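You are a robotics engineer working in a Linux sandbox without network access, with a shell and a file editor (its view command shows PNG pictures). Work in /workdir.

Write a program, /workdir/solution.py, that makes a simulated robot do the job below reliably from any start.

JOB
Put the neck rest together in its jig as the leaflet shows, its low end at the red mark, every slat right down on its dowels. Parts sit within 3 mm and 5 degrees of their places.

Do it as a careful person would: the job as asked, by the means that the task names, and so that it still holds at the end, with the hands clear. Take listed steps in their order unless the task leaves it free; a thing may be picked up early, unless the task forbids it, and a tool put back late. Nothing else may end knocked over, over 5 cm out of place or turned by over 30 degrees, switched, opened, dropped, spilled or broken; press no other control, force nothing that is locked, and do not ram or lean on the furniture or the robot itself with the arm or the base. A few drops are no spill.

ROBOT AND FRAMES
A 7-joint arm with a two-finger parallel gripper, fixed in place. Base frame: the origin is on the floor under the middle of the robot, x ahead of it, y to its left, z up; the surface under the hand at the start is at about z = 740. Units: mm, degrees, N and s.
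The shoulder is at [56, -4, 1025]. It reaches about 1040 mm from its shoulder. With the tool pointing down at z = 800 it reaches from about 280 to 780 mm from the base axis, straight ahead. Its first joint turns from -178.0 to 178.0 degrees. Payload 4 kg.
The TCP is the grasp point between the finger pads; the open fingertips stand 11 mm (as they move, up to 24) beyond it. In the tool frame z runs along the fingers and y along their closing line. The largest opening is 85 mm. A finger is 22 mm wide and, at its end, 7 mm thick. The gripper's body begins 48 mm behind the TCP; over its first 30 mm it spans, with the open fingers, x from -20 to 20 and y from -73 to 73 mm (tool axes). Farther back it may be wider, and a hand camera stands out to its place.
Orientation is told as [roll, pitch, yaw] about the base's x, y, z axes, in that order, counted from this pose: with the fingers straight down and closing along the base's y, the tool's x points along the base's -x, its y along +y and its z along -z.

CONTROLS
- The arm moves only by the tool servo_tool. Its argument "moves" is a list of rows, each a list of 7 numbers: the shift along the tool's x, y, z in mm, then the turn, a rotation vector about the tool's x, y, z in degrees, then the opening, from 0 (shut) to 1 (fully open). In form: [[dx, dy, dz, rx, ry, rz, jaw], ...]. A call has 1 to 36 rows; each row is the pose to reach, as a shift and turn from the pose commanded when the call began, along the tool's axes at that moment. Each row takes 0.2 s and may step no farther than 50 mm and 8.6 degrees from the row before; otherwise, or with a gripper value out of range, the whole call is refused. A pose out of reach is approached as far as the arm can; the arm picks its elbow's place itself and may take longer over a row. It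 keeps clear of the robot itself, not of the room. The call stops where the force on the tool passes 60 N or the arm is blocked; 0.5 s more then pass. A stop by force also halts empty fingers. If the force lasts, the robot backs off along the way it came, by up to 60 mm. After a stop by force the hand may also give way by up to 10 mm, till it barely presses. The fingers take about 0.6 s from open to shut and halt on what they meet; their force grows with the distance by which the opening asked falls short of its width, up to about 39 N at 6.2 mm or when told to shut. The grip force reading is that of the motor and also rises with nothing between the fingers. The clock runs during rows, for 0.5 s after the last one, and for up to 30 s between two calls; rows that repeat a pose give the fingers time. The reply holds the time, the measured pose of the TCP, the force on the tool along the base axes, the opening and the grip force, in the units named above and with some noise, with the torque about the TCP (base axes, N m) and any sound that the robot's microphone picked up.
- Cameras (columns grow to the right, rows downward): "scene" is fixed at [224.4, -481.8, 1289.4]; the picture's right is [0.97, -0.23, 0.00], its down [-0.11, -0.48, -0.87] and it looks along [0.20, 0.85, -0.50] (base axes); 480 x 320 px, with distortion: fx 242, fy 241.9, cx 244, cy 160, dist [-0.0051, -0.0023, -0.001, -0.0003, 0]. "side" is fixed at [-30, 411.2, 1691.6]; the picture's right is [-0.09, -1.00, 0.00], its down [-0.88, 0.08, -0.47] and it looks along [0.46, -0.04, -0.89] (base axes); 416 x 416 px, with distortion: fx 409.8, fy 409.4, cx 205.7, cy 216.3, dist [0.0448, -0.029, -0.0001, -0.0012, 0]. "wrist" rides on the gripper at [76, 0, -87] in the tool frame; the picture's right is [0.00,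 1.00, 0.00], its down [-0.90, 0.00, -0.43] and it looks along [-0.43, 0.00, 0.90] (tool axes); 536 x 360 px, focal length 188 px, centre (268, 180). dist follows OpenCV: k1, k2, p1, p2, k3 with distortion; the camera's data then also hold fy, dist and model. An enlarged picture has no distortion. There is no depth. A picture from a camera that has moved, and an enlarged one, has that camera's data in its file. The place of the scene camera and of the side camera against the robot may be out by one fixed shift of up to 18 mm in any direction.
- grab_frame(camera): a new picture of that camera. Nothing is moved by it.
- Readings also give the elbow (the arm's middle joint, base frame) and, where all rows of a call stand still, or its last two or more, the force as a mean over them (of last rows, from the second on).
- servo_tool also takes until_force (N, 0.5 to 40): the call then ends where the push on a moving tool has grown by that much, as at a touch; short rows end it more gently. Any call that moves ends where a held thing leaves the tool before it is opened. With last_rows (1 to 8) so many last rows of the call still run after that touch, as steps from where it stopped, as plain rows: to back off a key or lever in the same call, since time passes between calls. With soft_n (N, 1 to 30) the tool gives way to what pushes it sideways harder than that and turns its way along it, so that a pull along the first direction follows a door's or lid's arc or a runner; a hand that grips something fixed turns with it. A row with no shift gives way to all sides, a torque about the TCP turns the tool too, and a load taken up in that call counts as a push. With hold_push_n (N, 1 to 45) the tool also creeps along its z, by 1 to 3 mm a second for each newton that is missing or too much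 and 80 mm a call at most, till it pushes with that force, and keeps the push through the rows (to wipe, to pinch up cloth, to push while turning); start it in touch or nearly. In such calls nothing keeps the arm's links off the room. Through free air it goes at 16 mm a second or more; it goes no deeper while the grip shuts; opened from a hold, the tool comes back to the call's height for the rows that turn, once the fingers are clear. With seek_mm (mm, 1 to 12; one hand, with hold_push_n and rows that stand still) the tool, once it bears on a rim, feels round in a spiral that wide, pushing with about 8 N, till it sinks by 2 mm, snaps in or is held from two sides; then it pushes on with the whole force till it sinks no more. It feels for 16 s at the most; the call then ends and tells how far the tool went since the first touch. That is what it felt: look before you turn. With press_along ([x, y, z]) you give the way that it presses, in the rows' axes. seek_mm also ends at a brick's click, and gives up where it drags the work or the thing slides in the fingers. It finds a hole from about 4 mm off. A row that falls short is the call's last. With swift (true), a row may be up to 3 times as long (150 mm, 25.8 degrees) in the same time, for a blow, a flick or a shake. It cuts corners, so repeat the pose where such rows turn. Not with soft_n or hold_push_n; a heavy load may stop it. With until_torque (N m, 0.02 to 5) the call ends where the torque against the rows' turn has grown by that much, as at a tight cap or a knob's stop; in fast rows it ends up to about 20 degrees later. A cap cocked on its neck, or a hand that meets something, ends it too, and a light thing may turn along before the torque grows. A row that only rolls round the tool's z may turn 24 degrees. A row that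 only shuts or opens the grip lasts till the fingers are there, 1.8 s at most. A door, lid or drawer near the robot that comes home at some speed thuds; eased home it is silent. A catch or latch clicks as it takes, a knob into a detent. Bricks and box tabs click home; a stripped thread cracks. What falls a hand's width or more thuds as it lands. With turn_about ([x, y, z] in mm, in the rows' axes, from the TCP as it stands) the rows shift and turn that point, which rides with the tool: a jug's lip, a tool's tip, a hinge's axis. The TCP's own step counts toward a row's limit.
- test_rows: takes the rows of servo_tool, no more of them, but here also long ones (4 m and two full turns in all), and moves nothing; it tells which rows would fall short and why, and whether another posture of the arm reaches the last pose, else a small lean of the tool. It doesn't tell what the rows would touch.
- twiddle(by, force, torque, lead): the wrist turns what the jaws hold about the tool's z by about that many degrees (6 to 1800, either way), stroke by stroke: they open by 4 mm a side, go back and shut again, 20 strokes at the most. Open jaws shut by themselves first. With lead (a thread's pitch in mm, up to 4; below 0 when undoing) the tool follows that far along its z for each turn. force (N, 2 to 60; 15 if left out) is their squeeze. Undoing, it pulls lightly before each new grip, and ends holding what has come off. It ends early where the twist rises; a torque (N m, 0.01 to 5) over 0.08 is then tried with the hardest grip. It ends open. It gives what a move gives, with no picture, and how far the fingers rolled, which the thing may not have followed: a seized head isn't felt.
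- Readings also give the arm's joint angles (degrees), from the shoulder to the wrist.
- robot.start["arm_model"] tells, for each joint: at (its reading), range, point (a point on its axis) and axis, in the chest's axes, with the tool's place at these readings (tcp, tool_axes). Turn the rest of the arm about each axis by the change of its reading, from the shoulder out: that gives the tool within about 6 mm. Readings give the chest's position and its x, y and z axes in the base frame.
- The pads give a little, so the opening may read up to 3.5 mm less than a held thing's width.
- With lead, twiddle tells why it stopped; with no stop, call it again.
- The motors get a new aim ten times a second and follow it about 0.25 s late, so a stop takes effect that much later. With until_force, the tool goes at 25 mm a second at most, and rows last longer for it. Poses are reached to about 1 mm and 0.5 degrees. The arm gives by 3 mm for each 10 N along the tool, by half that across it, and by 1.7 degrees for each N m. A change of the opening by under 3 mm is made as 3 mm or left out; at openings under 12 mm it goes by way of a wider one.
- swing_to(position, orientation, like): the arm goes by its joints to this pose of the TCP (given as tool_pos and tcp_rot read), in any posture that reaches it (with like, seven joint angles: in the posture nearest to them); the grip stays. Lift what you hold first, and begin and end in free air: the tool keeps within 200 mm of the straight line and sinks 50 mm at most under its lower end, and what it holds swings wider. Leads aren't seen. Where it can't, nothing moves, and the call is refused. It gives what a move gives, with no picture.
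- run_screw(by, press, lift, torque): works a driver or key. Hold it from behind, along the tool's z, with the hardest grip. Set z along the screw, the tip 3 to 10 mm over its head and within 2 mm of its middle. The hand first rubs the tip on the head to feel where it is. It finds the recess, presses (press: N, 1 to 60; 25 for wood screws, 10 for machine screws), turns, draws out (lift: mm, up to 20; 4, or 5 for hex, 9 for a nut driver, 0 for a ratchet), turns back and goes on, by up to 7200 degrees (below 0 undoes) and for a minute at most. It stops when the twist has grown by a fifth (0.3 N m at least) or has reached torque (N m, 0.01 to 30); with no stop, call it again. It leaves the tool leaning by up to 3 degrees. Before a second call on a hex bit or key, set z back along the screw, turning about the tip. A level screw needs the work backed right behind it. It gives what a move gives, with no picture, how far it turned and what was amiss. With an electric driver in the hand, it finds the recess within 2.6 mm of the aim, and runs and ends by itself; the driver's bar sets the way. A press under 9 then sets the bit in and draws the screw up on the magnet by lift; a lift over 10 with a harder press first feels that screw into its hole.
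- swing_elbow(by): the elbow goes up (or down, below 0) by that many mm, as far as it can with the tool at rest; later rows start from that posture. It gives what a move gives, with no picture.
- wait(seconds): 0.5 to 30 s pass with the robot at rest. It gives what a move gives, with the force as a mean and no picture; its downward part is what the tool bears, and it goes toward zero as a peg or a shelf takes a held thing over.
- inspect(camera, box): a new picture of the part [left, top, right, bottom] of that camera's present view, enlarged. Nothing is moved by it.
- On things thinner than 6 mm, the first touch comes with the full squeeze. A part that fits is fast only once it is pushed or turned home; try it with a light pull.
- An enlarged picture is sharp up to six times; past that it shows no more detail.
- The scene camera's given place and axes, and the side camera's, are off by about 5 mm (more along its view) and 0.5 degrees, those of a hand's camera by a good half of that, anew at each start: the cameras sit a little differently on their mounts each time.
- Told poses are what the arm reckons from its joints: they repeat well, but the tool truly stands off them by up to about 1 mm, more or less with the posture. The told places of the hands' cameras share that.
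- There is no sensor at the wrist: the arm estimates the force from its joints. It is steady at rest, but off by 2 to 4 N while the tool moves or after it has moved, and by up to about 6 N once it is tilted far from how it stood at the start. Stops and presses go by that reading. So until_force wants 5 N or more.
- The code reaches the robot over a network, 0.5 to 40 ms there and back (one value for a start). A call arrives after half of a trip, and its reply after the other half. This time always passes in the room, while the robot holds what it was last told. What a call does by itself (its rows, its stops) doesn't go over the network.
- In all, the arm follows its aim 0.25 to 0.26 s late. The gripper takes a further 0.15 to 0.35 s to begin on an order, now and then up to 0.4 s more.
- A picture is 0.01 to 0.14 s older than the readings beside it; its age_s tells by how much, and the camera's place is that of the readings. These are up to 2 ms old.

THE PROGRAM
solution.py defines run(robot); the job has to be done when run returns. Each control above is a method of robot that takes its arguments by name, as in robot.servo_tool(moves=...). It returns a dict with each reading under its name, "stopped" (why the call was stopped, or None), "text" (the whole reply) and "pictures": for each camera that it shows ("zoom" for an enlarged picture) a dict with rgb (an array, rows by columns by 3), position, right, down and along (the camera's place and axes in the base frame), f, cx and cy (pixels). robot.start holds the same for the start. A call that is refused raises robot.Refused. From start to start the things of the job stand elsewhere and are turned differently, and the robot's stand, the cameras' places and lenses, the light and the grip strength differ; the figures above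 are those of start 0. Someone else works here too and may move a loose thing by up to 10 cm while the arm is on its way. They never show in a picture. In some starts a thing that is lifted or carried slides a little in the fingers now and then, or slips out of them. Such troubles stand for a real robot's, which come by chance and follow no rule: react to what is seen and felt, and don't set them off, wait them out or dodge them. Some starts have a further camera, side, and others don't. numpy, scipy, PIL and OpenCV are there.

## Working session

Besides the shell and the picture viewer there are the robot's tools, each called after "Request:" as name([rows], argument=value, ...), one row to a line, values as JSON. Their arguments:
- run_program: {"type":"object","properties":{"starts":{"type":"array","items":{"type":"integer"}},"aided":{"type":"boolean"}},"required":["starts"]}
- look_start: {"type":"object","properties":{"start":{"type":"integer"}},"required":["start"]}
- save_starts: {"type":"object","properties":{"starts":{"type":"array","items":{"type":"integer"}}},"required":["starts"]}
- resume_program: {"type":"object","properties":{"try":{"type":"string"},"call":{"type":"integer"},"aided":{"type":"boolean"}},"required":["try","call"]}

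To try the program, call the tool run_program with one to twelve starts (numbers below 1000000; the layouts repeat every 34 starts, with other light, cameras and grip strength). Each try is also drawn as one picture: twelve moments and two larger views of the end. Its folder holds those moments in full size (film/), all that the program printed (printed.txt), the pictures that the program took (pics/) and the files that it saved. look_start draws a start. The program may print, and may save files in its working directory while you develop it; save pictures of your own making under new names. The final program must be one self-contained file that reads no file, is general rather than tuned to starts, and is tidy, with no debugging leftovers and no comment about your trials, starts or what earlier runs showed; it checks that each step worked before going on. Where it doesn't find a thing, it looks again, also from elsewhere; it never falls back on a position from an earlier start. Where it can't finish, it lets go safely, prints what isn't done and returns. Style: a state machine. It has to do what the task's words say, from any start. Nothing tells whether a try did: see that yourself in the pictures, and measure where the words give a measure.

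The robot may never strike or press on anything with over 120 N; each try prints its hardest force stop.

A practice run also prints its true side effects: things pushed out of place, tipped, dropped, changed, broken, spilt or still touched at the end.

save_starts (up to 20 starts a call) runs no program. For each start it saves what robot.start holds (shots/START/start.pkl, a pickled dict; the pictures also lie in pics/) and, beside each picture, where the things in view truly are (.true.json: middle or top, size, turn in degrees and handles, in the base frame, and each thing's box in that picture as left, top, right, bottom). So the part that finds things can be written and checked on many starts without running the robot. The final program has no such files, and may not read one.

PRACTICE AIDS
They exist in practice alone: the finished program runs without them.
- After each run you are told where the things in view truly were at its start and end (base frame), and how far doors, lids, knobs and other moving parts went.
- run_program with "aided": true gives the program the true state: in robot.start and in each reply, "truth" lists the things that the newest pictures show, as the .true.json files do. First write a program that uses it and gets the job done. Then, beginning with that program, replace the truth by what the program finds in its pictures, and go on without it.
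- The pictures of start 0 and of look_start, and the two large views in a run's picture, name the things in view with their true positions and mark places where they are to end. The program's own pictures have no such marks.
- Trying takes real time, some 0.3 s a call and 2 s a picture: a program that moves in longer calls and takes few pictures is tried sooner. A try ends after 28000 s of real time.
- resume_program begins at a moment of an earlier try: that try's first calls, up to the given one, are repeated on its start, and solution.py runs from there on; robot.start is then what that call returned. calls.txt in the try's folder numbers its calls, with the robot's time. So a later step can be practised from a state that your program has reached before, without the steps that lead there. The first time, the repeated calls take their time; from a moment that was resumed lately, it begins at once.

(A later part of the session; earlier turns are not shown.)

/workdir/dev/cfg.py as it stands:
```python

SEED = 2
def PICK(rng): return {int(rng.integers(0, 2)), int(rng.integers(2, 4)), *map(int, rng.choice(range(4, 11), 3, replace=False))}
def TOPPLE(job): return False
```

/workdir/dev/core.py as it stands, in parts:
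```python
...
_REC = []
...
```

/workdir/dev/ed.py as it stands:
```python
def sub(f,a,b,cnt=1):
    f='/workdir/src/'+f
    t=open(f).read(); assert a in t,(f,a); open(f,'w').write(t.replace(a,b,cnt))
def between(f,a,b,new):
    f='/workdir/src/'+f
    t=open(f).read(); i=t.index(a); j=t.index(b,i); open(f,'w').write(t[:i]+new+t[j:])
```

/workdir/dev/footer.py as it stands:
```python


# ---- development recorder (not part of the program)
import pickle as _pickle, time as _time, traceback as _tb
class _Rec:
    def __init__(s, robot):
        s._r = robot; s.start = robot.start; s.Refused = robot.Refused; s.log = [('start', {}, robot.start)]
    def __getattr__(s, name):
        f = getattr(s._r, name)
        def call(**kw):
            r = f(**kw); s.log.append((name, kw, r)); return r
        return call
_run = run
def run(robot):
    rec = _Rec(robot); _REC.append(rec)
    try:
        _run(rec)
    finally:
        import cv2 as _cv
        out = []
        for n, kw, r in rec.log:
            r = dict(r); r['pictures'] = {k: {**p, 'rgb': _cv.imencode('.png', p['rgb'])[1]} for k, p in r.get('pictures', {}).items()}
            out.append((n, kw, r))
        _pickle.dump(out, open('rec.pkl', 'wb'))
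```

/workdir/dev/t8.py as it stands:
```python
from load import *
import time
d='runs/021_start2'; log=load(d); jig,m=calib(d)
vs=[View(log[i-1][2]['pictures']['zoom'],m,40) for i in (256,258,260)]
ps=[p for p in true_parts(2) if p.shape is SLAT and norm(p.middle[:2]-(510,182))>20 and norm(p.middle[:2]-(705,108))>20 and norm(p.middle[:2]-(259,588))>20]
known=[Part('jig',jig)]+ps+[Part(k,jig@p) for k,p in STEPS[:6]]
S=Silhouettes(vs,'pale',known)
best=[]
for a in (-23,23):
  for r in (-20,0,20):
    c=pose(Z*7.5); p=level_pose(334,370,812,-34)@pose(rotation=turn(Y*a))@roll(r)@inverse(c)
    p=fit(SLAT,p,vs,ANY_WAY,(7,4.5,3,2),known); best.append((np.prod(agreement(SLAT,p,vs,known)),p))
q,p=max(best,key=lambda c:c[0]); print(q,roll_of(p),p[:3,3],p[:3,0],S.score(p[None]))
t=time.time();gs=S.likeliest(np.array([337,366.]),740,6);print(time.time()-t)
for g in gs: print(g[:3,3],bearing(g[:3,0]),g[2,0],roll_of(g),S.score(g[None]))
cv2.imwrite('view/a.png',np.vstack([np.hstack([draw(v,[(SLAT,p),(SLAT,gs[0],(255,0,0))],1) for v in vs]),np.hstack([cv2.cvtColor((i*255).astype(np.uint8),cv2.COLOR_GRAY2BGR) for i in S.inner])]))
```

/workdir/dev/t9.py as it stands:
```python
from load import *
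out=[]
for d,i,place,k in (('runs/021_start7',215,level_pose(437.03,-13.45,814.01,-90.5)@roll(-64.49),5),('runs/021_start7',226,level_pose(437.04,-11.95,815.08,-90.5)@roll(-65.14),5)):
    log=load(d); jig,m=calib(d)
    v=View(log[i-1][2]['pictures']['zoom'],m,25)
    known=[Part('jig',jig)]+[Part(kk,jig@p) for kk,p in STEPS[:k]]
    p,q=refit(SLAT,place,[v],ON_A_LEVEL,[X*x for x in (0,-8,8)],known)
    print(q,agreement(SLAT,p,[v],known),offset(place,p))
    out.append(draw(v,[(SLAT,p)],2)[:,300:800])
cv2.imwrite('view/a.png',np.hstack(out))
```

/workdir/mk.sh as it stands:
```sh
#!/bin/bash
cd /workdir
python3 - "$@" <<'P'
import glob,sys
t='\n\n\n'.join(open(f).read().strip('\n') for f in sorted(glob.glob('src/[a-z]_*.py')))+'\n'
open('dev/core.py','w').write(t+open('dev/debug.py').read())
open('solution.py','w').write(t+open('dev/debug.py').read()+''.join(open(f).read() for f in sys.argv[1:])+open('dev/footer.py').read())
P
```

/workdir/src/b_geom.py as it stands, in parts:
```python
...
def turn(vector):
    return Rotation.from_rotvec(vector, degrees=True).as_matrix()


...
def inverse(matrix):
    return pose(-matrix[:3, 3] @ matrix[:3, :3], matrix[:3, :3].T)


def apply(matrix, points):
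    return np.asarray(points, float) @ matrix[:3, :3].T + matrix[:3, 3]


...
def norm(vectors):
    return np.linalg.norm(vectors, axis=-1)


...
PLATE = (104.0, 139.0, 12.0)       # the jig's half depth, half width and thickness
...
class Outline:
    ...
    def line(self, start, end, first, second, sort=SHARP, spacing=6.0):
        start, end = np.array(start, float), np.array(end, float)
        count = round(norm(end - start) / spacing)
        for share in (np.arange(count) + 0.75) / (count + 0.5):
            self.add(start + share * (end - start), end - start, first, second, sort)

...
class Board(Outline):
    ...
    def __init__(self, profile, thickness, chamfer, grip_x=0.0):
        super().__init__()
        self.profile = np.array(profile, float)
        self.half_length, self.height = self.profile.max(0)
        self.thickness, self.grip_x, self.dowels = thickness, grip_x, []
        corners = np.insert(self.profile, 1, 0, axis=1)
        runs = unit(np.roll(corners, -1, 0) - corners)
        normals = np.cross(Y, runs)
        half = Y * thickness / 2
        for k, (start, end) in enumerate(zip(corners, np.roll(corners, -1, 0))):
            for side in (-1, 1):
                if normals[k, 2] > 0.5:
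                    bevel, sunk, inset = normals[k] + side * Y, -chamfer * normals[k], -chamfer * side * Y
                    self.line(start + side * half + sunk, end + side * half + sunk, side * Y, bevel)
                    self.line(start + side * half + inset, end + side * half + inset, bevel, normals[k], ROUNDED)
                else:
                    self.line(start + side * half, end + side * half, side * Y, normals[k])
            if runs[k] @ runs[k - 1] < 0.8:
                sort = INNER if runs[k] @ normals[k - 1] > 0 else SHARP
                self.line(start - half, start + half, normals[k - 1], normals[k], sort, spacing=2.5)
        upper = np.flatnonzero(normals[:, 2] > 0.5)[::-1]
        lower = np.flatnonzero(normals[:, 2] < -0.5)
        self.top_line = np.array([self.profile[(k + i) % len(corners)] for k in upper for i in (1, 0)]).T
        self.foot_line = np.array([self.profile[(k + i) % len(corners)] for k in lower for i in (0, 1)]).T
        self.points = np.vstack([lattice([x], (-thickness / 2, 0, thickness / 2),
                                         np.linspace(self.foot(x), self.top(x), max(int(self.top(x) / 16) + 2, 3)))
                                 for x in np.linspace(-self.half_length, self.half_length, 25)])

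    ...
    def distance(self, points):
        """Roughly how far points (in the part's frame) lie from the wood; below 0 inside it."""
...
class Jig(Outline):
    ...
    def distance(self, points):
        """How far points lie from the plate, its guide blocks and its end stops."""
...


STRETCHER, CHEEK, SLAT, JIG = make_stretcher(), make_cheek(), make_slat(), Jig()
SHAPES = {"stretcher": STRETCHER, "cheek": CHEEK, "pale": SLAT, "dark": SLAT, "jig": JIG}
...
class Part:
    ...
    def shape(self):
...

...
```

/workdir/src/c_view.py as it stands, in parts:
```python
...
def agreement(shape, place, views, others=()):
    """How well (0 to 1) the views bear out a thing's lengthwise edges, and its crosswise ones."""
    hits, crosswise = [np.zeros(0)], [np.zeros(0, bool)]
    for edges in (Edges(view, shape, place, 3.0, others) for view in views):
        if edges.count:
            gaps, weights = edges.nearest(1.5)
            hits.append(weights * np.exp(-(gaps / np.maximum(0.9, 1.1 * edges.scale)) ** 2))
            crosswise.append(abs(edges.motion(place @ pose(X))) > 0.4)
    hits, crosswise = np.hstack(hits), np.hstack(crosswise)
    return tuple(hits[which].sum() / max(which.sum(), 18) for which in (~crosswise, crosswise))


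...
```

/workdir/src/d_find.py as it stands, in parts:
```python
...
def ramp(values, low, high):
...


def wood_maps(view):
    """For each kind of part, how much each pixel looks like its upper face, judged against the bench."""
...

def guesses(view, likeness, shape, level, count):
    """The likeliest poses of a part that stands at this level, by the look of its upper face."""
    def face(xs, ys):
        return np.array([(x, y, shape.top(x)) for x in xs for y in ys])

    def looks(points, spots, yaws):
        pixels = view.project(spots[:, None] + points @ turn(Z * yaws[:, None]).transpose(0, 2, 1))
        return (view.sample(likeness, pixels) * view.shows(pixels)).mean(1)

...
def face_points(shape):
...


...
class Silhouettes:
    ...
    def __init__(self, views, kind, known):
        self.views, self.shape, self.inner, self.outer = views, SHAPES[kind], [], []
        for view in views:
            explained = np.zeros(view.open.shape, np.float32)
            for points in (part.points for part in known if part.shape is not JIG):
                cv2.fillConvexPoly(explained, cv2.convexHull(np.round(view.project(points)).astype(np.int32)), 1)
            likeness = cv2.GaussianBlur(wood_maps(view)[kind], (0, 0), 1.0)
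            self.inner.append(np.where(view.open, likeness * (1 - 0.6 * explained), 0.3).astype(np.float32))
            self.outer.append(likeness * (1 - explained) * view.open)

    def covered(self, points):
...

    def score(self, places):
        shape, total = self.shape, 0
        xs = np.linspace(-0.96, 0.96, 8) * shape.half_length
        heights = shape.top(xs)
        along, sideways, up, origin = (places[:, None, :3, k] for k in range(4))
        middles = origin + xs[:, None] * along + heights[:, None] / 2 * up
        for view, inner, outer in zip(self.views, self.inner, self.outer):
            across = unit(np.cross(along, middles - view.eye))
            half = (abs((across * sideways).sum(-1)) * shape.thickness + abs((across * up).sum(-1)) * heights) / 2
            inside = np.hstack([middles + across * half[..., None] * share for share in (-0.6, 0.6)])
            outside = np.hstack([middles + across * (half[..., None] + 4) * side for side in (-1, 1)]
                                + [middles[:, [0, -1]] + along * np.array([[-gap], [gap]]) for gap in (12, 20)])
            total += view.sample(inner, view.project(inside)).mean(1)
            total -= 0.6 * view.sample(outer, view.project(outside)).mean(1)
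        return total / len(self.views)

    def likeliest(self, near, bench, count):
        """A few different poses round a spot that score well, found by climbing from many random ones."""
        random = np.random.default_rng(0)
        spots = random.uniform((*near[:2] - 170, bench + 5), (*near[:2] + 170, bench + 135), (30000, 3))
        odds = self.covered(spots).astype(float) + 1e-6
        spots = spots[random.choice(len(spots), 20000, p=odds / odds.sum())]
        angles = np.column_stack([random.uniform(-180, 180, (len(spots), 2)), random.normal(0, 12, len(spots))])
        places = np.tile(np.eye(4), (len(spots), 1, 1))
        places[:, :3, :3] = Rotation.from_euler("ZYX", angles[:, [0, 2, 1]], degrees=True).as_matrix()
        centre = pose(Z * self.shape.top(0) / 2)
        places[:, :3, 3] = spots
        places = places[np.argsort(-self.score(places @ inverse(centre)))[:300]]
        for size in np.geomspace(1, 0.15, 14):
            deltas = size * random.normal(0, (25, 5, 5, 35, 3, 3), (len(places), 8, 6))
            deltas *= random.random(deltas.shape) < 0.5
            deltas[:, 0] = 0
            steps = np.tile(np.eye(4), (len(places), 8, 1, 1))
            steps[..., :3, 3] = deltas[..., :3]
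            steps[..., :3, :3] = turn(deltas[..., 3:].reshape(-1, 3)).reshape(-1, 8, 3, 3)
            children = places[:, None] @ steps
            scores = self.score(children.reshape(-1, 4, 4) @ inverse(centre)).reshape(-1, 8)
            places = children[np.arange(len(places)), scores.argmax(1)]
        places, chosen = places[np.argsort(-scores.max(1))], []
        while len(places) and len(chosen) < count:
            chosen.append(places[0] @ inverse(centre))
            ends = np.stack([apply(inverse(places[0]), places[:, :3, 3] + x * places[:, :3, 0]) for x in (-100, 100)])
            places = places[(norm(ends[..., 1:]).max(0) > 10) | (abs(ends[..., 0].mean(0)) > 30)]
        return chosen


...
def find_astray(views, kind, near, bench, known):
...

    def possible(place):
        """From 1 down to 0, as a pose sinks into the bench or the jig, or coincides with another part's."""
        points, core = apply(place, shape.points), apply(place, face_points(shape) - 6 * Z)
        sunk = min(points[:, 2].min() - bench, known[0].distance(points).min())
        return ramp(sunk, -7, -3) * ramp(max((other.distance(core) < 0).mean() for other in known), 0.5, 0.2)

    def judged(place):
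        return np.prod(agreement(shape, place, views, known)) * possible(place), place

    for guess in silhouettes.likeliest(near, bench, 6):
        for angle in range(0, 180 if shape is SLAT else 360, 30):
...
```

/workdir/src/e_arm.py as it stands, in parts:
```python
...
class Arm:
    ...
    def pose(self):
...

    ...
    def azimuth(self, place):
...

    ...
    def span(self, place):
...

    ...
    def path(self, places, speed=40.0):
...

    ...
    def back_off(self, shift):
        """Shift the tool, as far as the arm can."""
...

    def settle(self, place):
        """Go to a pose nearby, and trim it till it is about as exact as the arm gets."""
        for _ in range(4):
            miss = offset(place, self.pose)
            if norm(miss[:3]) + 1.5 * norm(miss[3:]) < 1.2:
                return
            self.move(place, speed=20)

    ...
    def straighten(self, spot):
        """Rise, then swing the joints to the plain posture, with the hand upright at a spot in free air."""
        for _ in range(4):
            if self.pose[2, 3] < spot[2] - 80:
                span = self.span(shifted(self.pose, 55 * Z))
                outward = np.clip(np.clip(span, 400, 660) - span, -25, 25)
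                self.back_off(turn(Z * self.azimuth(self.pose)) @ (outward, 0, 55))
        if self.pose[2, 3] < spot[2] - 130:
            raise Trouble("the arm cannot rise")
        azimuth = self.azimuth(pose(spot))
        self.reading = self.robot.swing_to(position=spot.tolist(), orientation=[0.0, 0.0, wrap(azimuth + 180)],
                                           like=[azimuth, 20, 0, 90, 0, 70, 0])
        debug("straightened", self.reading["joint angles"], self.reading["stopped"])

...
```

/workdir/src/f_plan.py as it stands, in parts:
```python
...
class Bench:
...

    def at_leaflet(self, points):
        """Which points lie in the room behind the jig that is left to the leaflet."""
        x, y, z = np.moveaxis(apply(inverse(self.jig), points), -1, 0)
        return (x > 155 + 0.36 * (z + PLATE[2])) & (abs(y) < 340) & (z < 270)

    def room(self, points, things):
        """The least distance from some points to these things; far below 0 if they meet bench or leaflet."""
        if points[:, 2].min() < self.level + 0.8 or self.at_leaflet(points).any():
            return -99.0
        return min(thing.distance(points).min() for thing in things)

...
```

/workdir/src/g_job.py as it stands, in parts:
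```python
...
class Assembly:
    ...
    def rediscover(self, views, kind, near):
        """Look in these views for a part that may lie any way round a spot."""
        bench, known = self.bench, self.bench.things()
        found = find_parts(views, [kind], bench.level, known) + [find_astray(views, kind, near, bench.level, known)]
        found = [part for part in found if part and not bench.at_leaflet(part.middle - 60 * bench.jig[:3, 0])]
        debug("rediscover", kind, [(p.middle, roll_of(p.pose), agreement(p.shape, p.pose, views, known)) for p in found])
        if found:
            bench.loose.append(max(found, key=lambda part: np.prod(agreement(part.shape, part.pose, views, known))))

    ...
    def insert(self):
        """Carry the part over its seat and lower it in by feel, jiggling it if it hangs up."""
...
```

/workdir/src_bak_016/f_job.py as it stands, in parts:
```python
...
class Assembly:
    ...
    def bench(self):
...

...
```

```bash
cd /workdir && cat > /tmp/e3.py <<'P'
import sys; sys.path.insert(0,'dev')
from ed import *
# leaflet zone as a plain function
sub('b_geom.py', '''STRETCHER, CHEEK, SLAT, JIG =''', '''def at_leaflet(jig, points):
    """Which points lie in the room behind the jig that is left to the leaflet."""
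    x, y, z = np.moveaxis(apply(inverse(jig), points), -1, 0)
    return (x > 155 + 0.36 * (z + PLATE[2])) & (abs(y) < 340) & (z < 270)


STRETCHER, CHEEK, SLAT, JIG =''')
between('f_plan.py', '    def at_leaflet(self', '    def room(self', '')
import re
for f,a,b in (('f_plan.py','self.at_leaflet(','at_leaflet(self.jig, '),('g_job.py','bench.at_leaflet(','at_leaflet(bench.jig, ')):
    sub(f,a,b,99)
# denser points on short edges
sub('b_geom.py', '''                else:
                    self.line(start + side * half, end + side * half, side * Y, normals[k])
''', '''                else:
                    spacing = 3.0 if norm(end - start) < 30 and abs(normals[k, 0]) > 0.9 else 6.0
                    self.line(start + side * half, end + side * half, side * Y, normals[k], spacing=spacing)
''')
sub('c_view.py', 'max(which.sum(), 18)', 'max(which.sum(), 10)')
sub('d_find.py', '''def guesses(view''', '''def bright_bars(view):
    """How much each pixel looks like pale wood in any light: a bar that is brighter than both its sides."""
    colour = cv2.GaussianBlur(view.colour, (0, 0), 1.0)
    light, red = cv2.medianBlur(colour.mean(2), 5), colour[..., 0] - colour[..., 1]
    disc = cv2.getStructuringElement(cv2.MORPH_ELLIPSE, (round(view.focal * 0.14),) * 2)
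    return (ramp(cv2.morphologyEx(light, cv2.MORPH_TOPHAT, disc), 0.06, 0.2)
            * ramp(red - np.median(red), 0.05, 0.025) * ramp(light - np.median(light), -0.45, -0.25))


def guesses(view''')
sub('d_find.py', '''        self.views, self.shape, self.inner, self.outer = views, SHAPES[kind], [], []
''', '''        self.views, self.shape, self.jig = views, SHAPES[kind], known[0].pose
        self.inner, self.outer = [], []
''')
sub('d_find.py', "likeness = cv2.GaussianBlur(wood_maps(view)[kind], (0, 0), 1.0)", '''likeness = cv2.GaussianBlur(bright_bars(view) if kind == "pale" else wood_maps(view)[kind], (0, 0), 1.0)''')
sub('d_find.py', "        return total / len(self.views)", "        return total / len(self.views) - at_leaflet(self.jig, middles).mean(1)")
sub('d_find.py', "odds = self.covered(spots).astype(float) + 1e-6", "odds = self.covered(spots).astype(float) * ~at_leaflet(self.jig, spots) + 1e-6")
between('d_find.py', '    def possible(place):', '    def judged', '''    def possible(place):
        """From 1 down to 0, as a pose sinks into the bench or the jig, floats, or coincides with another part's."""
        points, core = apply(place, shape.points), apply(place, face_points(shape) - 6 * Z)
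        sunk = min(points[:, 2].min() - bench, known[0].distance(points).min())
        floating = min(sunk, *(other.distance(points).min() for other in known))
        shared = max((other.distance(core) < 0).mean() for other in known)
        return (ramp(sunk, -7, -3) * ramp(floating, 14, 8) * ramp(shared, 0.5, 0.2)
                * ~at_leaflet(known[0].pose, points.mean(0)))

''')
between('e_arm.py', '        for _ in range(4):\n            if self.pose[2, 3] < spot[2] - 80', '        azimuth = self.azimuth(pose(spot))', '''        for aside in (0, 0, -45, 45, -45, 45, -90, 90, 0, 0):
            if self.pose[2, 3] < spot[2] - 80:
                outward = 30 if self.span(self.pose) < 550 else -30
                self.back_off(turn(Z * (self.azimuth(self.pose) + aside)) @ (outward, 0, 45))
''')
P
python3 /tmp/e3.py && grep -n "at_leaflet" src/*.py | cut -c1-170
cat >> dev/footer.py <<'P'

_fa = find_astray
def find_astray(views, kind, near, bench, known):
    r = _fa(views, kind, near, bench, known)
    log = _REC[0].log
    ids = [i for i, (n, kw, x) in enumerate(log) if n in ('inspect', 'grab_frame')][-len(views):]
    _pickle.dump((ids, kind, near, bench, [(p.kind, p.pose) for p in known], r and r.pose), open(f'astray_{len(log)}_{kind}.pkl', 'wb'))
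    return r
P
./mk.sh dev/drop_main.py dev/cfg.py && python3 dev/t8.py && python3 dev/t9.py && cat dev/det2.py
```

```text
src/b_geom.py:257:def at_leaflet(jig, points):
src/d_find.py:145:        return total / len(self.views) - at_leaflet(self.jig, middles).mean(1)
src/d_find.py:151:        odds = self.covered(spots).astype(float) * ~at_leaflet(self.jig, spots) + 1e-6
src/d_find.py:220:                * ~at_leaflet(known[0].pose, points.mean(0)))
src/f_plan.py:137:        if points[:, 2].min() < self.level + 0.8 or at_leaflet(self.jig, points).any():
src/f_plan.py:209:            on_bench = (x > -170) & (abs(y) < 620) & ~at_leaflet(self.jig, points)
src/f_plan.py:250:            faults = sum(2 * at_leaflet(self.jig, apply(row, points)).any() + 3 * (arm.span(row) > WRIST_REACH[1])
src/g_job.py:112:        found = [part for part in found if part and not at_leaflet(bench.jig, part.middle - 60 * bench.jig[:3, 0])]
src/g_job.py:188:                            if not at_leaflet(bench.jig, part.middle - 20 * bench.jig[:3, 0])]
0.43979546005463693 -9.791734001109763 [331.89 371.11 804.72] [ 0.77 -0.52 -0.36] [0.73]
0.4096558094024658
[338.1  368.9  816.15] 145.89148690925927 0.3280215922722064 -162.14719694487655 [0.75]
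[338.75 364.12 823.84] 145.37045212414802 0.38587146423219787 144.67483340067332 [0.74]
[339.52 372.91 792.87] -33.69914201356271 -0.3091772040219773 47.21125205129378 [0.71]
[347.93 365.03 808.16] 145.9679605677796 0.4136729743949475 -151.81601363728697 [0.71]
[381.   342.39 794.03] -34.60416708754844 -0.5319883903293948 157.82650472590856 [0.69]
[325.21 371.39 798.26] -34.47411352354124 -0.22968407633198243 -27.81915920898492 [0.69]
0.21051316197434702 (np.float64(0.5424624869137596), np.float64(0.38806952932731414)) [-0.05 -0.18 -0.37  0.   -0.3   0.14]
0.20110843777346116 (np.float64(0.473833293271997), np.float64(0.4244286769820073)) [ 1.01  0.21  0.45  0.   -0.46  0.21]
from load import *
import core
def err(p,place):
    o=offset(p.pose,place); 
    if p.kind!='cheek': o[5]=wrap(2*o[5])/2
    return o[[0,1,5]]
for s in (43,48):
    d=f'runs/010_start{s}'; jig,mount=calib(d); P=pics(load(d)); parts=true_parts(s)
    vs=[View(p,mount,o) for p,o in P[-4:]][2:]
    for v in vs:
        for g in guesses(v,wood_maps(v)['cheek'],CHEEK,740.,8):
            f=fit(CHEEK,g,vs,ON_A_LEVEL,(6,4,2.5,1.8))
            p=min([p for p in parts if p.kind=='cheek'],key=lambda p:norm(err(p,g)))
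            print(s,err(p,g),err(p,f),np.array(agreement(CHEEK,f,vs)))
    for p in parts:
        if p.kind=='cheek': print('true',agreement(CHEEK,p.pose,vs),agreement(CHEEK,p.pose,vs,[q for q in parts if q is not p]))
```

```bash
cd /workdir && cat dev/det3.py; sed -i 's/^SEED = 2/SEED = 3/' dev/cfg.py; ./mk.sh dev/drop_main.py dev/cfg.py; python3 dev/det3.py 2>&1 | tail -30
```

```text
from load import *
def err(p,place):
    o=offset(p.pose,place); 
    if p.kind!='cheek': o[5]=wrap(2*o[5])/2
    return o[[0,1,5]]
R={}
for d in sorted(glob.glob('runs/010*')):
    s=int(d.split('start')[1]); jig,mount=calib(d); P=pics(load(d)); parts=true_parts(s)
    vs=[View(p,mount,o) for p,o in P[-4:]]
    for vi,pair in ((0,vs[:2]),(3,vs[2:])):
        v=vs[vi]; maps=wood_maps(v)
        for kind,shape in SHAPES.items():
            for g in guesses(v,maps[kind],shape,740.,7):
                f=fit(shape,g,pair,ON_A_LEVEL,(6,4,2.5,1.8)); a=agreement(shape,f,pair)
                m=[p for p in parts if p.kind==kind and (abs(err(p,f))<(4,3,2)).all()]
                R.setdefault((kind,bool(m)),[]).append(a)
for k in sorted(R):
    a=np.array(R[k]); o=np.argsort(a.prod(1)); print(k,len(a),(a[o[:5]] if k[1] else a[o[-5:]]).round(2).tolist())
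Traceback (most recent call last):
  File "/workdir/dev/det3.py", line 13, in <module>
    for g in guesses(v,maps[kind],shape,740.,7):
                       ~~~~^^^^^^
KeyError: 'jig'
```

```bash
cd /workdir && sed -i "s/for kind,shape in SHAPES.items():/for kind,shape in list(SHAPES.items())[:4]:/" dev/det3.py; timeout 550 python3 dev/det3.py 2>&1 | tail -30
```

```text
('cheek', False) 41 [[0.41, 0.24], [0.41, 0.27], [0.47, 0.24], [0.48, 0.24], [0.48, 0.26]]
('cheek', True) 15 [[0.6, 0.3], [0.52, 0.35], [0.52, 0.36], [0.49, 0.44], [0.57, 0.45]]
('dark', False) 32 [[0.59, 0.16], [0.55, 0.2], [0.58, 0.21], [0.51, 0.24], [0.65, 0.23]]
('dark', True) 16 [[0.57, 0.46], [0.54, 0.66], [0.68, 0.67], [0.73, 0.68], [0.7, 0.73]]
('pale', False) 46 [[0.51, 0.23], [0.47, 0.27], [0.61, 0.25], [0.63, 0.25], [0.68, 0.28]]
('pale', True) 40 [[0.57, 0.62], [0.76, 0.53], [0.63, 0.66], [0.64, 0.64], [0.67, 0.62]]
('stretcher', False) 40 [[0.42, 0.29], [0.45, 0.29], [0.5, 0.31], [0.58, 0.28], [0.59, 0.34]]
('stretcher', True) 16 [[0.54, 0.4], [0.61, 0.48], [0.69, 0.44], [0.65, 0.48], [0.64, 0.51]]
```

Request:
run_program(starts=[2,7,6,17,27], aided=true)

```text
start 2: the program ran to its end; ended at 1048 s after 480 calls; force stops 0; side effects: none; picture: runs/023_start2/film.png
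truly, at the start (base frame, mm): notched stretcher middle [296.0, 485.0, 754.0], turned 50.0 degrees; notched stretcher middle [241.0, 494.0, 754.0], turned 45.0 degrees; dowelled cheek middle [136.0, 617.0, 793.0], turned -44.0 degrees; dowelled cheek middle [69.0, 679.0, 793.0], turned -61.0 degrees; pale drilled slat middle [510.0, 182.0, 747.0], turned 36.0 degrees; dark drilled slat middle [705.0, 108.0, 747.0], turned 37.0 degrees; pale drilled slat middle [579.0, 156.0, 747.0], turned 45.0 degrees; pale drilled slat middle [589.0, 94.0, 747.0], turned 43.0 degrees; pale drilled slat middle [259.0, 588.0, 747.0], turned 50.0 degrees; dark drilled slat middle [168.0, 585.0, 747.0], turned 45.0 degrees; pale drilled slat middle [719.0, -7.0, 747.0], turned -124.0 degrees
truly, at the end (base frame, mm): notched stretcher middle [456.0, 386.0, 766.0], turned -45.0 degrees; notched stretcher middle [357.0, 287.0, 766.0], turned -45.0 degrees; dowelled cheek middle [478.0, 266.0, 805.0], turned -45.0 degrees; dowelled cheek middle [336.0, 407.0, 805.0], turned -45.0 degrees; pale drilled slat middle [324.0, 255.0, 793.0], turned -45.0 degrees; dark drilled slat middle [351.0, 282.0, 798.0], turned -45.0 degrees; pale drilled slat middle [378.0, 309.0, 807.0], turned -45.0 degrees; pale drilled slat middle [431.0, 361.0, 835.0], turned 135.0 degrees; pale drilled slat middle [405.0, 335.0, 820.0], turned -45.0 degrees; dark drilled slat middle [459.0, 389.0, 847.0], turned -45.0 degrees; pale drilled slat middle [489.0, 418.0, 851.0], turned 135.0 degrees; leaflet middle [678.0, 558.0, 873.0], turned -45.0 degrees
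In state 'insert': forced drop
In state 'insert': forced drop
In state 'insert': forced drop
In state 'take': the part slipped out of the fingers
In state 'approach': the part is no longer where it was seen
In state 'take': the part slipped out of the fingers
In state 'insert': forced drop
In state 'insert': forced drop

start 7: the program ran to its end; ended at 642 s after 236 calls; force stops 0; side effects: none; picture: runs/023_start7/film.png
truly, at the start (base frame, mm): notched stretcher middle [469.0, 178.0, 754.0], turned -6.0 degrees; notched stretcher middle [457.0, 223.0, 754.0], turned 0.0 degrees; dowelled cheek middle [466.0, 402.0, 793.0], turned -87.0 degrees; dowelled cheek middle [457.0, 468.0, 793.0], turned -86.0 degrees; pale drilled slat middle [452.0, -199.0, 747.0], turned -2.0 degrees; dark drilled slat middle [455.0, -363.0, 747.0], turned -1.0 degrees; pale drilled slat middle [456.0, -262.0, 747.0], turned 1.0 degrees; pale drilled slat middle [470.0, -308.0, 747.0], turned 0.0 degrees; pale drilled slat middle [437.0, 269.0, 747.0], turned -1.0 degrees; dark drilled slat middle [446.0, 344.0, 747.0], turned 3.0 degrees; pale drilled slat middle [503.0, -462.0, 747.0], turned -19.0 degrees
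truly, at the end (base frame, mm): notched stretcher middle [431.0, 159.0, 748.0], turned 2.0 degrees; notched stretcher middle [457.0, 223.0, 754.0], turned 0.0 degrees; dowelled cheek middle [466.0, 402.0, 793.0], turned -87.0 degrees; dowelled cheek middle [457.0, 468.0, 793.0], turned -86.0 degrees; pale drilled slat middle [452.0, -199.0, 747.0], turned -2.0 degrees; dark drilled slat middle [455.0, -363.0, 747.0], turned -1.0 degrees; pale drilled slat middle [456.0, -262.0, 747.0], turned 1.0 degrees; pale drilled slat middle [470.0, -308.0, 747.0], turned 0.0 degrees; pale drilled slat middle [437.0, 269.0, 747.0], turned -1.0 degrees; dark drilled slat middle [446.0, 344.0, 747.0], turned 3.0 degrees; pale drilled slat middle [503.0, -462.0, 747.0], turned -19.0 degrees
In state 'approach': the part is no longer where it was seen
In state 'insert': forced drop
In state 'approach': the part is no longer where it was seen
In state 'approach': the part is no longer where it was seen
In state 'approach': the part is no longer where it was seen
In state 'approach': the part is no longer where it was seen
In state 'approach': the part is no longer where it was seen
In state 'approach': the part is no longer where it was seen
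In state 'approach': the part is no longer where it was seen
In state 'approach': the part is no longer where it was seen
In state 'approach': the part is no longer where it was seen
In state 'approach': the part is no longer where it was seen
In state 'approach': the part is no longer where it was seen
In state 'approach': the part is no longer where it was seen
In state 'approach': the part is no longer where it was seen
In state 'approach': the part is no longer where it was seen
In state 'approach': the part is no longer where it was seen
Not done: part 1 (stretcher), part 2 (stretcher), part 3 (cheek), part 4 (cheek), part 5 (pale), part 6 (dark), part 7 (pale), part 8 (pale), part 9 (pale), part 10 (dark), part 11 (pale)

start 6: the program ran to its end; ended at 797 s after 391 calls; force stops 0; side effects: none; picture: runs/023_start6/film.png
truly, at the start (base frame, mm): notched stretcher middle [490.0, 522.0, 754.0], turned 39.0 degrees; notched stretcher middle [389.0, 525.0, 754.0], turned 45.0 degrees; dowelled cheek middle [255.0, 590.0, 793.0], turned -46.0 degrees; dowelled cheek middle [284.0, 698.0, 793.0], turned -40.0 degrees; pale drilled slat middle [657.0, 192.0, 747.0], turned 50.0 degrees; dark drilled slat middle [824.0, 100.0, 747.0], turned 43.0 degrees; pale drilled slat middle [729.0, 163.0, 747.0], turned 47.0 degrees; pale drilled slat middle [776.0, 132.0, 747.0], turned 47.0 degrees; pale drilled slat middle [360.0, 560.0, 747.0], turned 43.0 degrees; dark drilled slat middle [303.0, 573.0, 747.0], turned 45.0 degrees; pale drilled slat middle [921.0, 59.0, 747.0], turned -134.0 degrees
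truly, at the end (base frame, mm): notched stretcher middle [598.0, 386.0, 766.0], turned -45.0 degrees; notched stretcher middle [499.0, 287.0, 766.0], turned -45.0 degrees; dowelled cheek middle [618.0, 265.0, 805.0], turned -45.0 degrees; dowelled cheek middle [477.0, 407.0, 805.0], turned -45.0 degrees; pale drilled slat middle [465.0, 254.0, 793.0], turned -45.0 degrees; dark drilled slat middle [493.0, 281.0, 798.0], turned -45.0 degrees; pale drilled slat middle [520.0, 308.0, 807.0], turned 135.0 degrees; pale drilled slat middle [546.0, 334.0, 820.0], turned -45.0 degrees; pale drilled slat middle [572.0, 361.0, 835.0], turned -45.0 degrees; dark drilled slat middle [600.0, 389.0, 847.0], turned -45.0 degrees; pale drilled slat middle [629.0, 418.0, 851.0], turned 135.0 degrees
In state 'insert': forced drop
In state 'insert': forced drop
In state 'insert': forced drop
In state 'insert': forced drop
In state 'insert': forced drop

start 17: the program ran to its end; ended at 1413 s after 680 calls; force stops 1, the hardest at 62 N; side effects: none; picture: runs/023_start17/film.png
truly, at the start (base frame, mm): notched stretcher middle [390.0, 572.0, 754.0], turned -135.0 degrees; notched stretcher middle [391.0, 644.0, 754.0], turned -141.0 degrees; dowelled cheek middle [195.0, 682.0, 793.0], turned -45.0 degrees; dowelled cheek middle [194.0, 796.0, 793.0], turned -62.0 degrees; pale drilled slat middle [582.0, 241.0, 747.0], turned -129.0 degrees; dark drilled slat middle [713.0, 118.0, 747.0], turned 44.0 degrees; pale drilled slat middle [665.0, 241.0, 747.0], turned 45.0 degrees; pale drilled slat middle [699.0, 201.0, 747.0], turned 48.0 degrees; pale drilled slat middle [263.0, 596.0, 747.0], turned 46.0 degrees; dark drilled slat middle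 [247.0, 661.0, 747.0], turned 49.0 degrees; pale drilled slat middle [854.0, 156.0, 747.0], turned 47.0 degrees
truly, at the end (base frame, mm): notched stretcher middle [527.0, 456.0, 766.0], turned 135.0 degrees; notched stretcher middle [428.0, 357.0, 766.0], turned 135.0 degrees; dowelled cheek middle [549.0, 336.0, 805.0], turned -45.0 degrees; dowelled cheek middle [407.0, 477.0, 805.0], turned -45.0 degrees; pale drilled slat middle [395.0, 324.0, 793.0], turned 135.0 degrees; dark drilled slat middle [713.0, 118.0, 747.0], turned 44.0 degrees; pale drilled slat middle [450.0, 379.0, 807.0], turned -45.0 degrees; pale drilled slat middle [657.0, 225.0, 747.0], turned -165.0 degrees; pale drilled slat middle [476.0, 405.0, 820.0], turned -45.0 degrees; dark drilled slat middle [423.0, 352.0, 798.0], turned -45.0 degrees; pale drilled slat middle [503.0, 432.0, 843.0], turned -45.0 degrees; leaflet middle [764.0, 603.0, 873.0], turned -32.0 degrees
In state 'insert': forced drop
In state 'insert': the part slipped out of the fingers
In state 'insert': forced drop
In state 'insert': forced drop
In state 'insert': forced drop
In state 'insert': forced drop
In state 'insert': the part does not go into its place
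In state 'put_down': a move fell short
In state 'insert': the part does not go into its place
In state 'insert': the part does not go into its place
In state 'insert': the part does not go into its place
In state 'insert': a move fell short
In state 'insert': a move fell short
In state 'press': the part is not right down in its place
In state 'insert': the part does not go into its place
Not done: part 9 (pale), part 10 (dark), part 11 (pale)

start 27: the program ran to its end; ended at 1028 s after 458 calls; force stops 0; side effects: none; picture: runs/023_start27/film.png
truly, at the start (base frame, mm): notched stretcher middle [254.0, 601.0, 754.0], turned 46.0 degrees; notched stretcher middle [227.0, 628.0, 754.0], turned 43.0 degrees; dowelled cheek middle [134.0, 777.0, 793.0], turned -47.0 degrees; dowelled cheek middle [49.0, 813.0, 793.0], turned -39.0 degrees; pale drilled slat middle [527.0, 339.0, 747.0], turned 41.0 degrees; dark drilled slat middle [693.0, 187.0, 747.0], turned 42.0 degrees; pale drilled slat middle [558.0, 284.0, 747.0], turned 47.0 degrees; pale drilled slat middle [626.0, 253.0, 747.0], turned 43.0 degrees; pale drilled slat middle [190.0, 661.0, 747.0], turned 48.0 degrees; dark drilled slat middle [161.0, 728.0, 747.0], turned 41.0 degrees; pale drilled slat middle [736.0, 142.0, 747.0], turned 46.0 degrees
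truly, at the end (base frame, mm): notched stretcher middle [456.0, 527.0, 766.0], turned 135.0 degrees; notched stretcher middle [357.0, 428.0, 766.0], turned 135.0 degrees; dowelled cheek middle [477.0, 406.0, 805.0], turned -45.0 degrees; dowelled cheek middle [336.0, 548.0, 805.0], turned -45.0 degrees; pale drilled slat middle [324.0, 394.0, 793.0], turned 135.0 degrees; dark drilled slat middle [352.0, 422.0, 798.0], turned 135.0 degrees; pale drilled slat middle [379.0, 449.0, 807.0], turned 135.0 degrees; pale drilled slat middle [405.0, 475.0, 820.0], turned 135.0 degrees; pale drilled slat middle [431.0, 501.0, 835.0], turned 135.0 degrees; dark drilled slat middle [459.0, 529.0, 847.0], turned 135.0 degrees; pale drilled slat middle [489.0, 558.0, 851.0], turned 135.0 degrees
In state 'insert': forced drop
In state 'insert': forced drop
In state 'carry_aside': there is no free spot for the part
In state 'insert': forced drop
In state 'take': the part does not lie in the fingers as planned
In state 'insert': forced drop
In state 'insert': forced drop
```

```bash
cd /workdir && grep -v -E "confirm|  flat|survey|truth" runs/023_start7/debug.txt | cut -c1-200 | head -40; echo ......; awk '/== step 8/{f=1} f' runs/023_start17/debug.txt | grep -v -E "confirm|  flat|survey|review|in place|elbow|\] down|\] shut|approach \[|rediscover" | cut -c1-180 | head -70
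```

```text
[19] jig0 [474.19   0.8  752.64] 0.14 [ 1.4   2.46 -0.59 -0.04  0.19  0.08] [0.67 0.69] [23.8, 23.6, 31.5, 111.2, -15.1, 51.6, 16.1]
[22] jig [474.09   0.79 751.49] 0.15 [ 1.4   2.05  0.48 -0.04  0.19  0.08] [0.67 0.69]
[22] DROP STEPS {0, 2, 5, 7, 9}
[22] route 7.0 3.0 19 23
[25] elbow [80.0, 29.5, 43.4, 56.5, -9.9, 89.3, -43.4] [75.0, 28.0, 32.7, 56.0, -4.0, 89.1, -47.2]
[27] route 11.0 0.0 21 30
[30] elbow [-19.0, 24.9, 43.0, 60.5, -26.2, 98.9, 54.4] [-24.6, 23.6, 32.2, 60.1, -21.5, 97.4, 51.0]
[32] == step 0 stretcher [468.79 178.55 739.49] roll 0.0 hand [ 4.19 -0.   33.66] [-0.17  0.   -0.98] 26.0 4.35 True 0 0
[32] route 12.0 5.0 23 31
[34] approach [ 0.76 -0.11 -0.   -0.   -0.    0.06] 0.37 [43.9, 20.2, 18.7, 113.3, -1.7, 38.5, -30.7]
[36] approach [-1.31  2.06 -0.   -0.   -0.   -1.13] 0.01 [37.6, 33.4, 14.1, 115.4, -6.7, 23.8, -25.5]
[36] TROUBLE approach the part is no longer where it was seen time: 77.3 | tool_pos: [462.8, 179.1, 805.0] | tcp_rot: [0.0, 9.7, 174.8] | contact_force: [1.7, 2.0, -2.4] | mean force: [1.6, 1.91, -2.6
[43] review stretcher [468.05 178.73 752.37] False
[43] astray stretcher [417.22 166.27 739.49] -6.65 -0.0 possible 1.0 sil [0.59] [0.37 0.37 0.36 0.36 0.36 0.34]
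[43] rediscover stretcher [(array([417.24, 166.29, 752.37]), 4.309923039797869e-08, (0.631753590869966, 0.5555270057197746)), (array([417.22, 166.27, 752.37]), -7.85604809287211e-09, (0.63108653283591
[43] review stretcher [455.95 222.83 752.37] [-0.27  0.52  0.   -0.   -0.   -0.05]
[43] review pale [436.42 269.27 746.99] [-0.68  0.39  0.   -0.   -0.   -0.  ]
[43] review dark [445.   343.99 746.99] [-0.79  0.72  0.   -0.    0.   -0.09]
[43] == step 0 stretcher [417.22 166.27 739.49] roll -0.0 hand [-7.45  0.   34.33] [ 0.31 -0.   -0.95] 22.0 6.59 True 0 0
[43] route 13.0 1.0 19 24
[45] approach [-0.23  0.06 -0.    0.    0.    0.18] 0.44 [79.9, 16.5, 49.0, 131.2, -2.0, 23.9, -38.3]
[46] elbow [79.9, 16.5, 49.0, 131.2, -2.0, 23.9, -38.3] [66.5, 14.1, 31.9, 130.8, 11.9, 24.4, -53.1]
[46] route 1.0 1.0 4 4
[48] approach [ 0.16  0.21 -0.   -0.    0.   -0.13] 0.43 [51.0, 29.3, 22.0, 131.4, 3.1, 7.3, -42.4]
[49] down [-0.09  0.3   0.1  -0.07  0.   -0.1 ] 22.0
[50] shut 15.8 28.6 [-0.09  0.3   0.1  -0.07  0.   -0.1 ]
[51] taken [-0.3  -0.17 -0.   -0.    0.   -0.  ] 0.46
[51] HELD stretcher [416.89 166.06 753.14] -6.52 0.0
[52] route 2.0 1.0 17 21
[54] FORCED DROP 5 5 24.1 [467.39 190.52 780.34]
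[54] TROUBLE insert forced drop time: 130.3 | tool_pos: [460.2, 191.5, 814.9] | tcp_rot: [0.0, 18.0, 173.5] | contact_force: [-0.3, 0.7, -1.2] | mean force: [-0.21, 0.66, -1.16] | moment: [-0.31, -0.0
[62] review stretcher [467.39 190.5  793.22] False
[62] astray stretcher [429.43 172.98 747.49] 1.93 90.0 possible 1.0 sil [0.92] [0.41 0.41 0.41 0.41 0.41 0.41]
[62] rediscover stretcher [(array([429.86, 160.11, 747.49]), 89.99999997147054, (0.6593347168815256, 0.5907227692550493))]
[62] review stretcher [455.68 223.35 752.37] [-0.08  0.04 -0.   -0.   -0.   -0.04]
[62] review pale [435.74 269.67 746.99] [ 0.31  0.18  0.   -0.    0.    0.15]
[62] review dark [444.16 344.67 746.99] [-0.01  0.26  0.    0.   -0.   -0.05]
[62] == step 0 stretcher [429.43 172.98 747.49] roll 90.0 hand [-64.09  24.1   14.  ] [ 0.17 -0.98 -0.  ] 32.0 57.6 False 90 90
[62] route 16.0 1.0 22 26
[64] approach [ 0.22 -0.    0.1   0.   -0.05 -0.  ] 0.42 [62.5, 13.3, 35.0, 131.6, -6.8, 28.5, -21.2]
......
[286] == step 8 pale [699.41 200.44 739.7 ] roll 0.0 hand [-7.26  0.   27.75] [ 0.31 -0.   -0.95] 39.0 2.13 True 0 0
[294] taken [ 1.14 -0.26  0.   -0.    0.   -0.03] 0.78
[294] HELD pale [699.19 200.68 746.97] 47.75 0.0
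[294]    truth pale drilled slat in part [0.11 0.36 1.03] in tool [ 0.42 -0.35 -0.94] 48.0 0
[297] FORCED DROP 26 26 37.2 [495.06 424.36 855.31]
[306] astray pale [0. 0. 0. 0. 0. 0.]
[310] astray pale [0.19 0.16 0.15 0.12 0.12 0.11]
[314] astray pale [0.07 0.02 0.02 0.01 0.01 0.  ]
[318] astray pale [0.02 0.   0.   0.   0.   0.  ]
[322] astray pale [0.02 0.01 0.   0.   0.   0.  ]
[322] route 11.0 11.0 34 34
[327] astray pale [0. 0. 0. 0. 0. 0.]
[331] astray pale [0. 0. 0. 0. 0. 0.]
[335] astray pale [497.35 424.14 832.56] -44.91 50.96 possible 1.0 sil [0.42] [0.27 0.22 0.2  0.17 0.17 0.17]
[335] == step 8 pale [854.79 155.   739.7 ] roll -0.0 hand [-9.93  0.   27.95] [ 0.42 -0.   -0.91] 39.0 3.78 True 0 0
[342] taken [ 1.37 -0.39  0.    0.   -0.   -0.01] 0.79
[342] HELD pale [853.96 155.35 747.26] 46.6 0.04
[342]    truth pale drilled slat in part [ 0.46 -1.    0.74] in tool [ 0.73  1.   -0.47] 47.0 0
[345] in hand [-0.   -0.04 -0.11] 0.6 [ 0.07  0.1   0.21 -0.    0.38 -0.1 ] 0.61 28.8
[345] HELD pale [492.94 421.19 863.03] -44.53 22.27
[345]    truth pale drilled slat in part [  0.75  -9.1  -20.09] in tool [-7.72  9.02 18.6 ] -45.0 50
[345]    truth pale drilled slat in part [ 0.18 -0.1   0.01] in tool [0.16 0.1  0.07] -45.0 22
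[350] insert True [-1.34 -0.53 23.26 -0.09  0.2  -0.13] [-2.8, -1.1, 5.8] [87.2, 48.2, 47.6, 91.1, -9.2, 35.3, -99.2]
[351] jiggled [-0.45 -0.12 23.26 -0.26  0.11 -0.72] [-3.6, -4.1, 7.8] None
[352] in hand [-0.    0.29  0.72] 0.11 [ 3.41  0.52  1.86  0.04 -0.45 -0.32] 0.58 28.8
[352] HELD pale [497.52 421.96 857.32] -45.96 21.77
[352]    truth pale drilled slat in part [ -1.71 -10.34 -13.45] in tool [-7.14 10.27 11.58] -45.0 40
[352]    truth pale drilled slat in part [-3.18 -0.88  6.47] in tool [-0.24  0.9  -7.2 ] -46.0 22
[354] in hand [-0.   -0.02 -0.04] 0.54 [-0.5   0.03  0.36  0.03 -0.4  -0.12] 0.6 28.8
[354] HELD pale [496.14 423.34 859.37] -44.4 22.38
[354]    truth pale drilled slat in part [  0.02 -11.24 -15.24] in tool [-6.31 11.17 13.93] -45.0 41
[354]    truth pale drilled slat in part [-3.4  -0.1   6.14] in tool [-0.57  0.12 -6.99] -44.0 23
[359] insert True [-0.64  0.65 24.58 -0.23 -0.17 -0.35] [-2.9, -1.6, 5.0] [87.2, 48.4, 47.5, 90.6, -9.3, 35.8, -99.2]
[360] jiggled [-0.15  0.49 24.71 -0.42 -0.32 -0.81] [-2.1, -2.6, 7.0] None
[361] in hand [0.   0.24 0.61] 0.56 [-0.39  0.13  0.67  0.03 -0.52  0.04] 0.6 28.8
[361] HELD pale [495.51 424.36 857.01] -45.74 21.57
[361]    truth pale drilled slat in part [  2.09 -11.04 -12.85] in tool [-3.44 10.99 12.6 ] -45.0 43
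[361]    truth pale drilled slat in part [-3.61 -0.39  6.59] in tool [-0.57  0.4  -7.49] -45.0 22
[363] in hand [0.   0.21 0.52] 0.44 [-0.43  0.16  0.85  0.04 -0.64 -0.09] 0.58 28.8
[363] HELD pale [495.45 423.65 858.63] -44.68 22.08
[363]    truth pale drilled slat in part [  2.04 -10.65 -14.74] in tool [-4.11 10.58 14.35] -45.0 44
[363]    truth pale drilled slat in part [-2.65 -1.3   6.35] in tool [ 0.11  1.32 -6.87] -44.0 22
[368] insert True [-0.94  1.71 25.28  0.1   0.02 -0.16] [-2.5, -1.1, 3.8] [86.7, 47.7, 47.0, 91.2, -9.6, 34.8, -98.3]
[369] jiggled [-0.47  1.77 25.1  -0.08 -0.1  -0.51] [-4.5, -2.9, 9.2] None
[370] in hand [0.   0.1  0.24] 0.35 [ 0.12 -0.05  0.25  0.03 -0.69  0.03] 0.58 28.8
[370] HELD pale [495.93 425.15 858.05] -45.62 21.96
[370]    truth pale drilled slat in part [  2.88 -11.66 -13.72] in tool [-2.77 11.59 13.8 ] -45.0 45
[370]    truth pale drilled slat in part [-2.59 -0.85  5.7 ] in tool [-0.17  0.87 -6.26] -45.0 22
[371] put down at [ 15. 285. -12.] 0.0 0.0
[374] in hand [ 0.   0.  -0.5] 0.31 [-2.59 -0.37  2.25  0.07 -1.23 -0.19] 0.7 29.2
[374] HELD pale [283.62 614.8  768.66] 44.87 0.0
[374]    truth pale drilled slat in part [ 0.45 -0.13  2.33] in tool [ 1.28  0.15 -2.  ] 45.0 0
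[382] set [68.1, 52.8, -13.2, 86.3, 48.1, 29.4, -69.0]
[382] HELD pale [284.1  615.06 750.34] 45.02 0.75
[382]    truth pale drilled slat in part [ 0.65 -0.67  2.65] in tool [ 1.58  0.69 -2.22] 45.0 0
[391] == step 8 pale [284.91 614.38 739.7 ] roll 0.0 hand [-7.26  0.   27.75] [ 0.31 -0.   -0.95] 39.0 2.02 True 0 0
[399] taken [ 1.13 -0.25  0.   -0.    0.    0.04] 0.78
[399] HELD pale [285.37 614.62 747.3 ] 45.77 0.0
[399]    truth pale drilled slat in part [ 0.71 -0.19  0.7 ] in tool [ 0.89  0.19 -0.44] 46.0 0
[402] in hand [-0.    0.03  0.07] 0.63 [ 0.09  0.07  0.21  0.    0.22 -0.03] 0.63 28.8
[402] HELD pale [494.05 421.92 862.71] -45.23 21.92
[402]    truth pale drilled slat in part [  2.1  -10.04 -19.35] in tool [-3.99 10.01 19.07] -45.0 41
[402]    truth pale drilled slat in part [-0.1   0.13  0.27] in tool [-0.01 -0.13 -0.28] -45.0 22
[407] insert True [-0.74 -0.1  24.24 -0.68 -0.03  0.1 ] [-2.9, -1.0, 5.3] [85.0, 46.5, 49.7, 92.9, -23.9, 34.6, -82.3]
[408] jiggled [-0.09  1.03 24.31 -0.56 -0.06 -0.5 ] [-5.0, -2.2, 8.1] None
[409] in hand [-0.    0.19  0.48] 0.11 [ 2.6   0.48  1.69  0.04 -0.01 -0.43] 0.56 29.2
[409] HELD pale [497.75 422.79 858.59] -45.78 21.48
[409]    truth pale drilled slat in part [  0.9  -12.05 -14.15] in tool [-3.62 12.02 13.74] -45.0 39
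[409]    truth pale drilled slat in part [-2.79 -0.75  5.02] in tool [-1.11  0.74 -5.64] -46.0 22
[411] in hand [-0.   -0.04 -0.1 ] 0.53 [-0.38  0.03  0.26  0.02 -0.3  -0.14] 0.57 29.2
```

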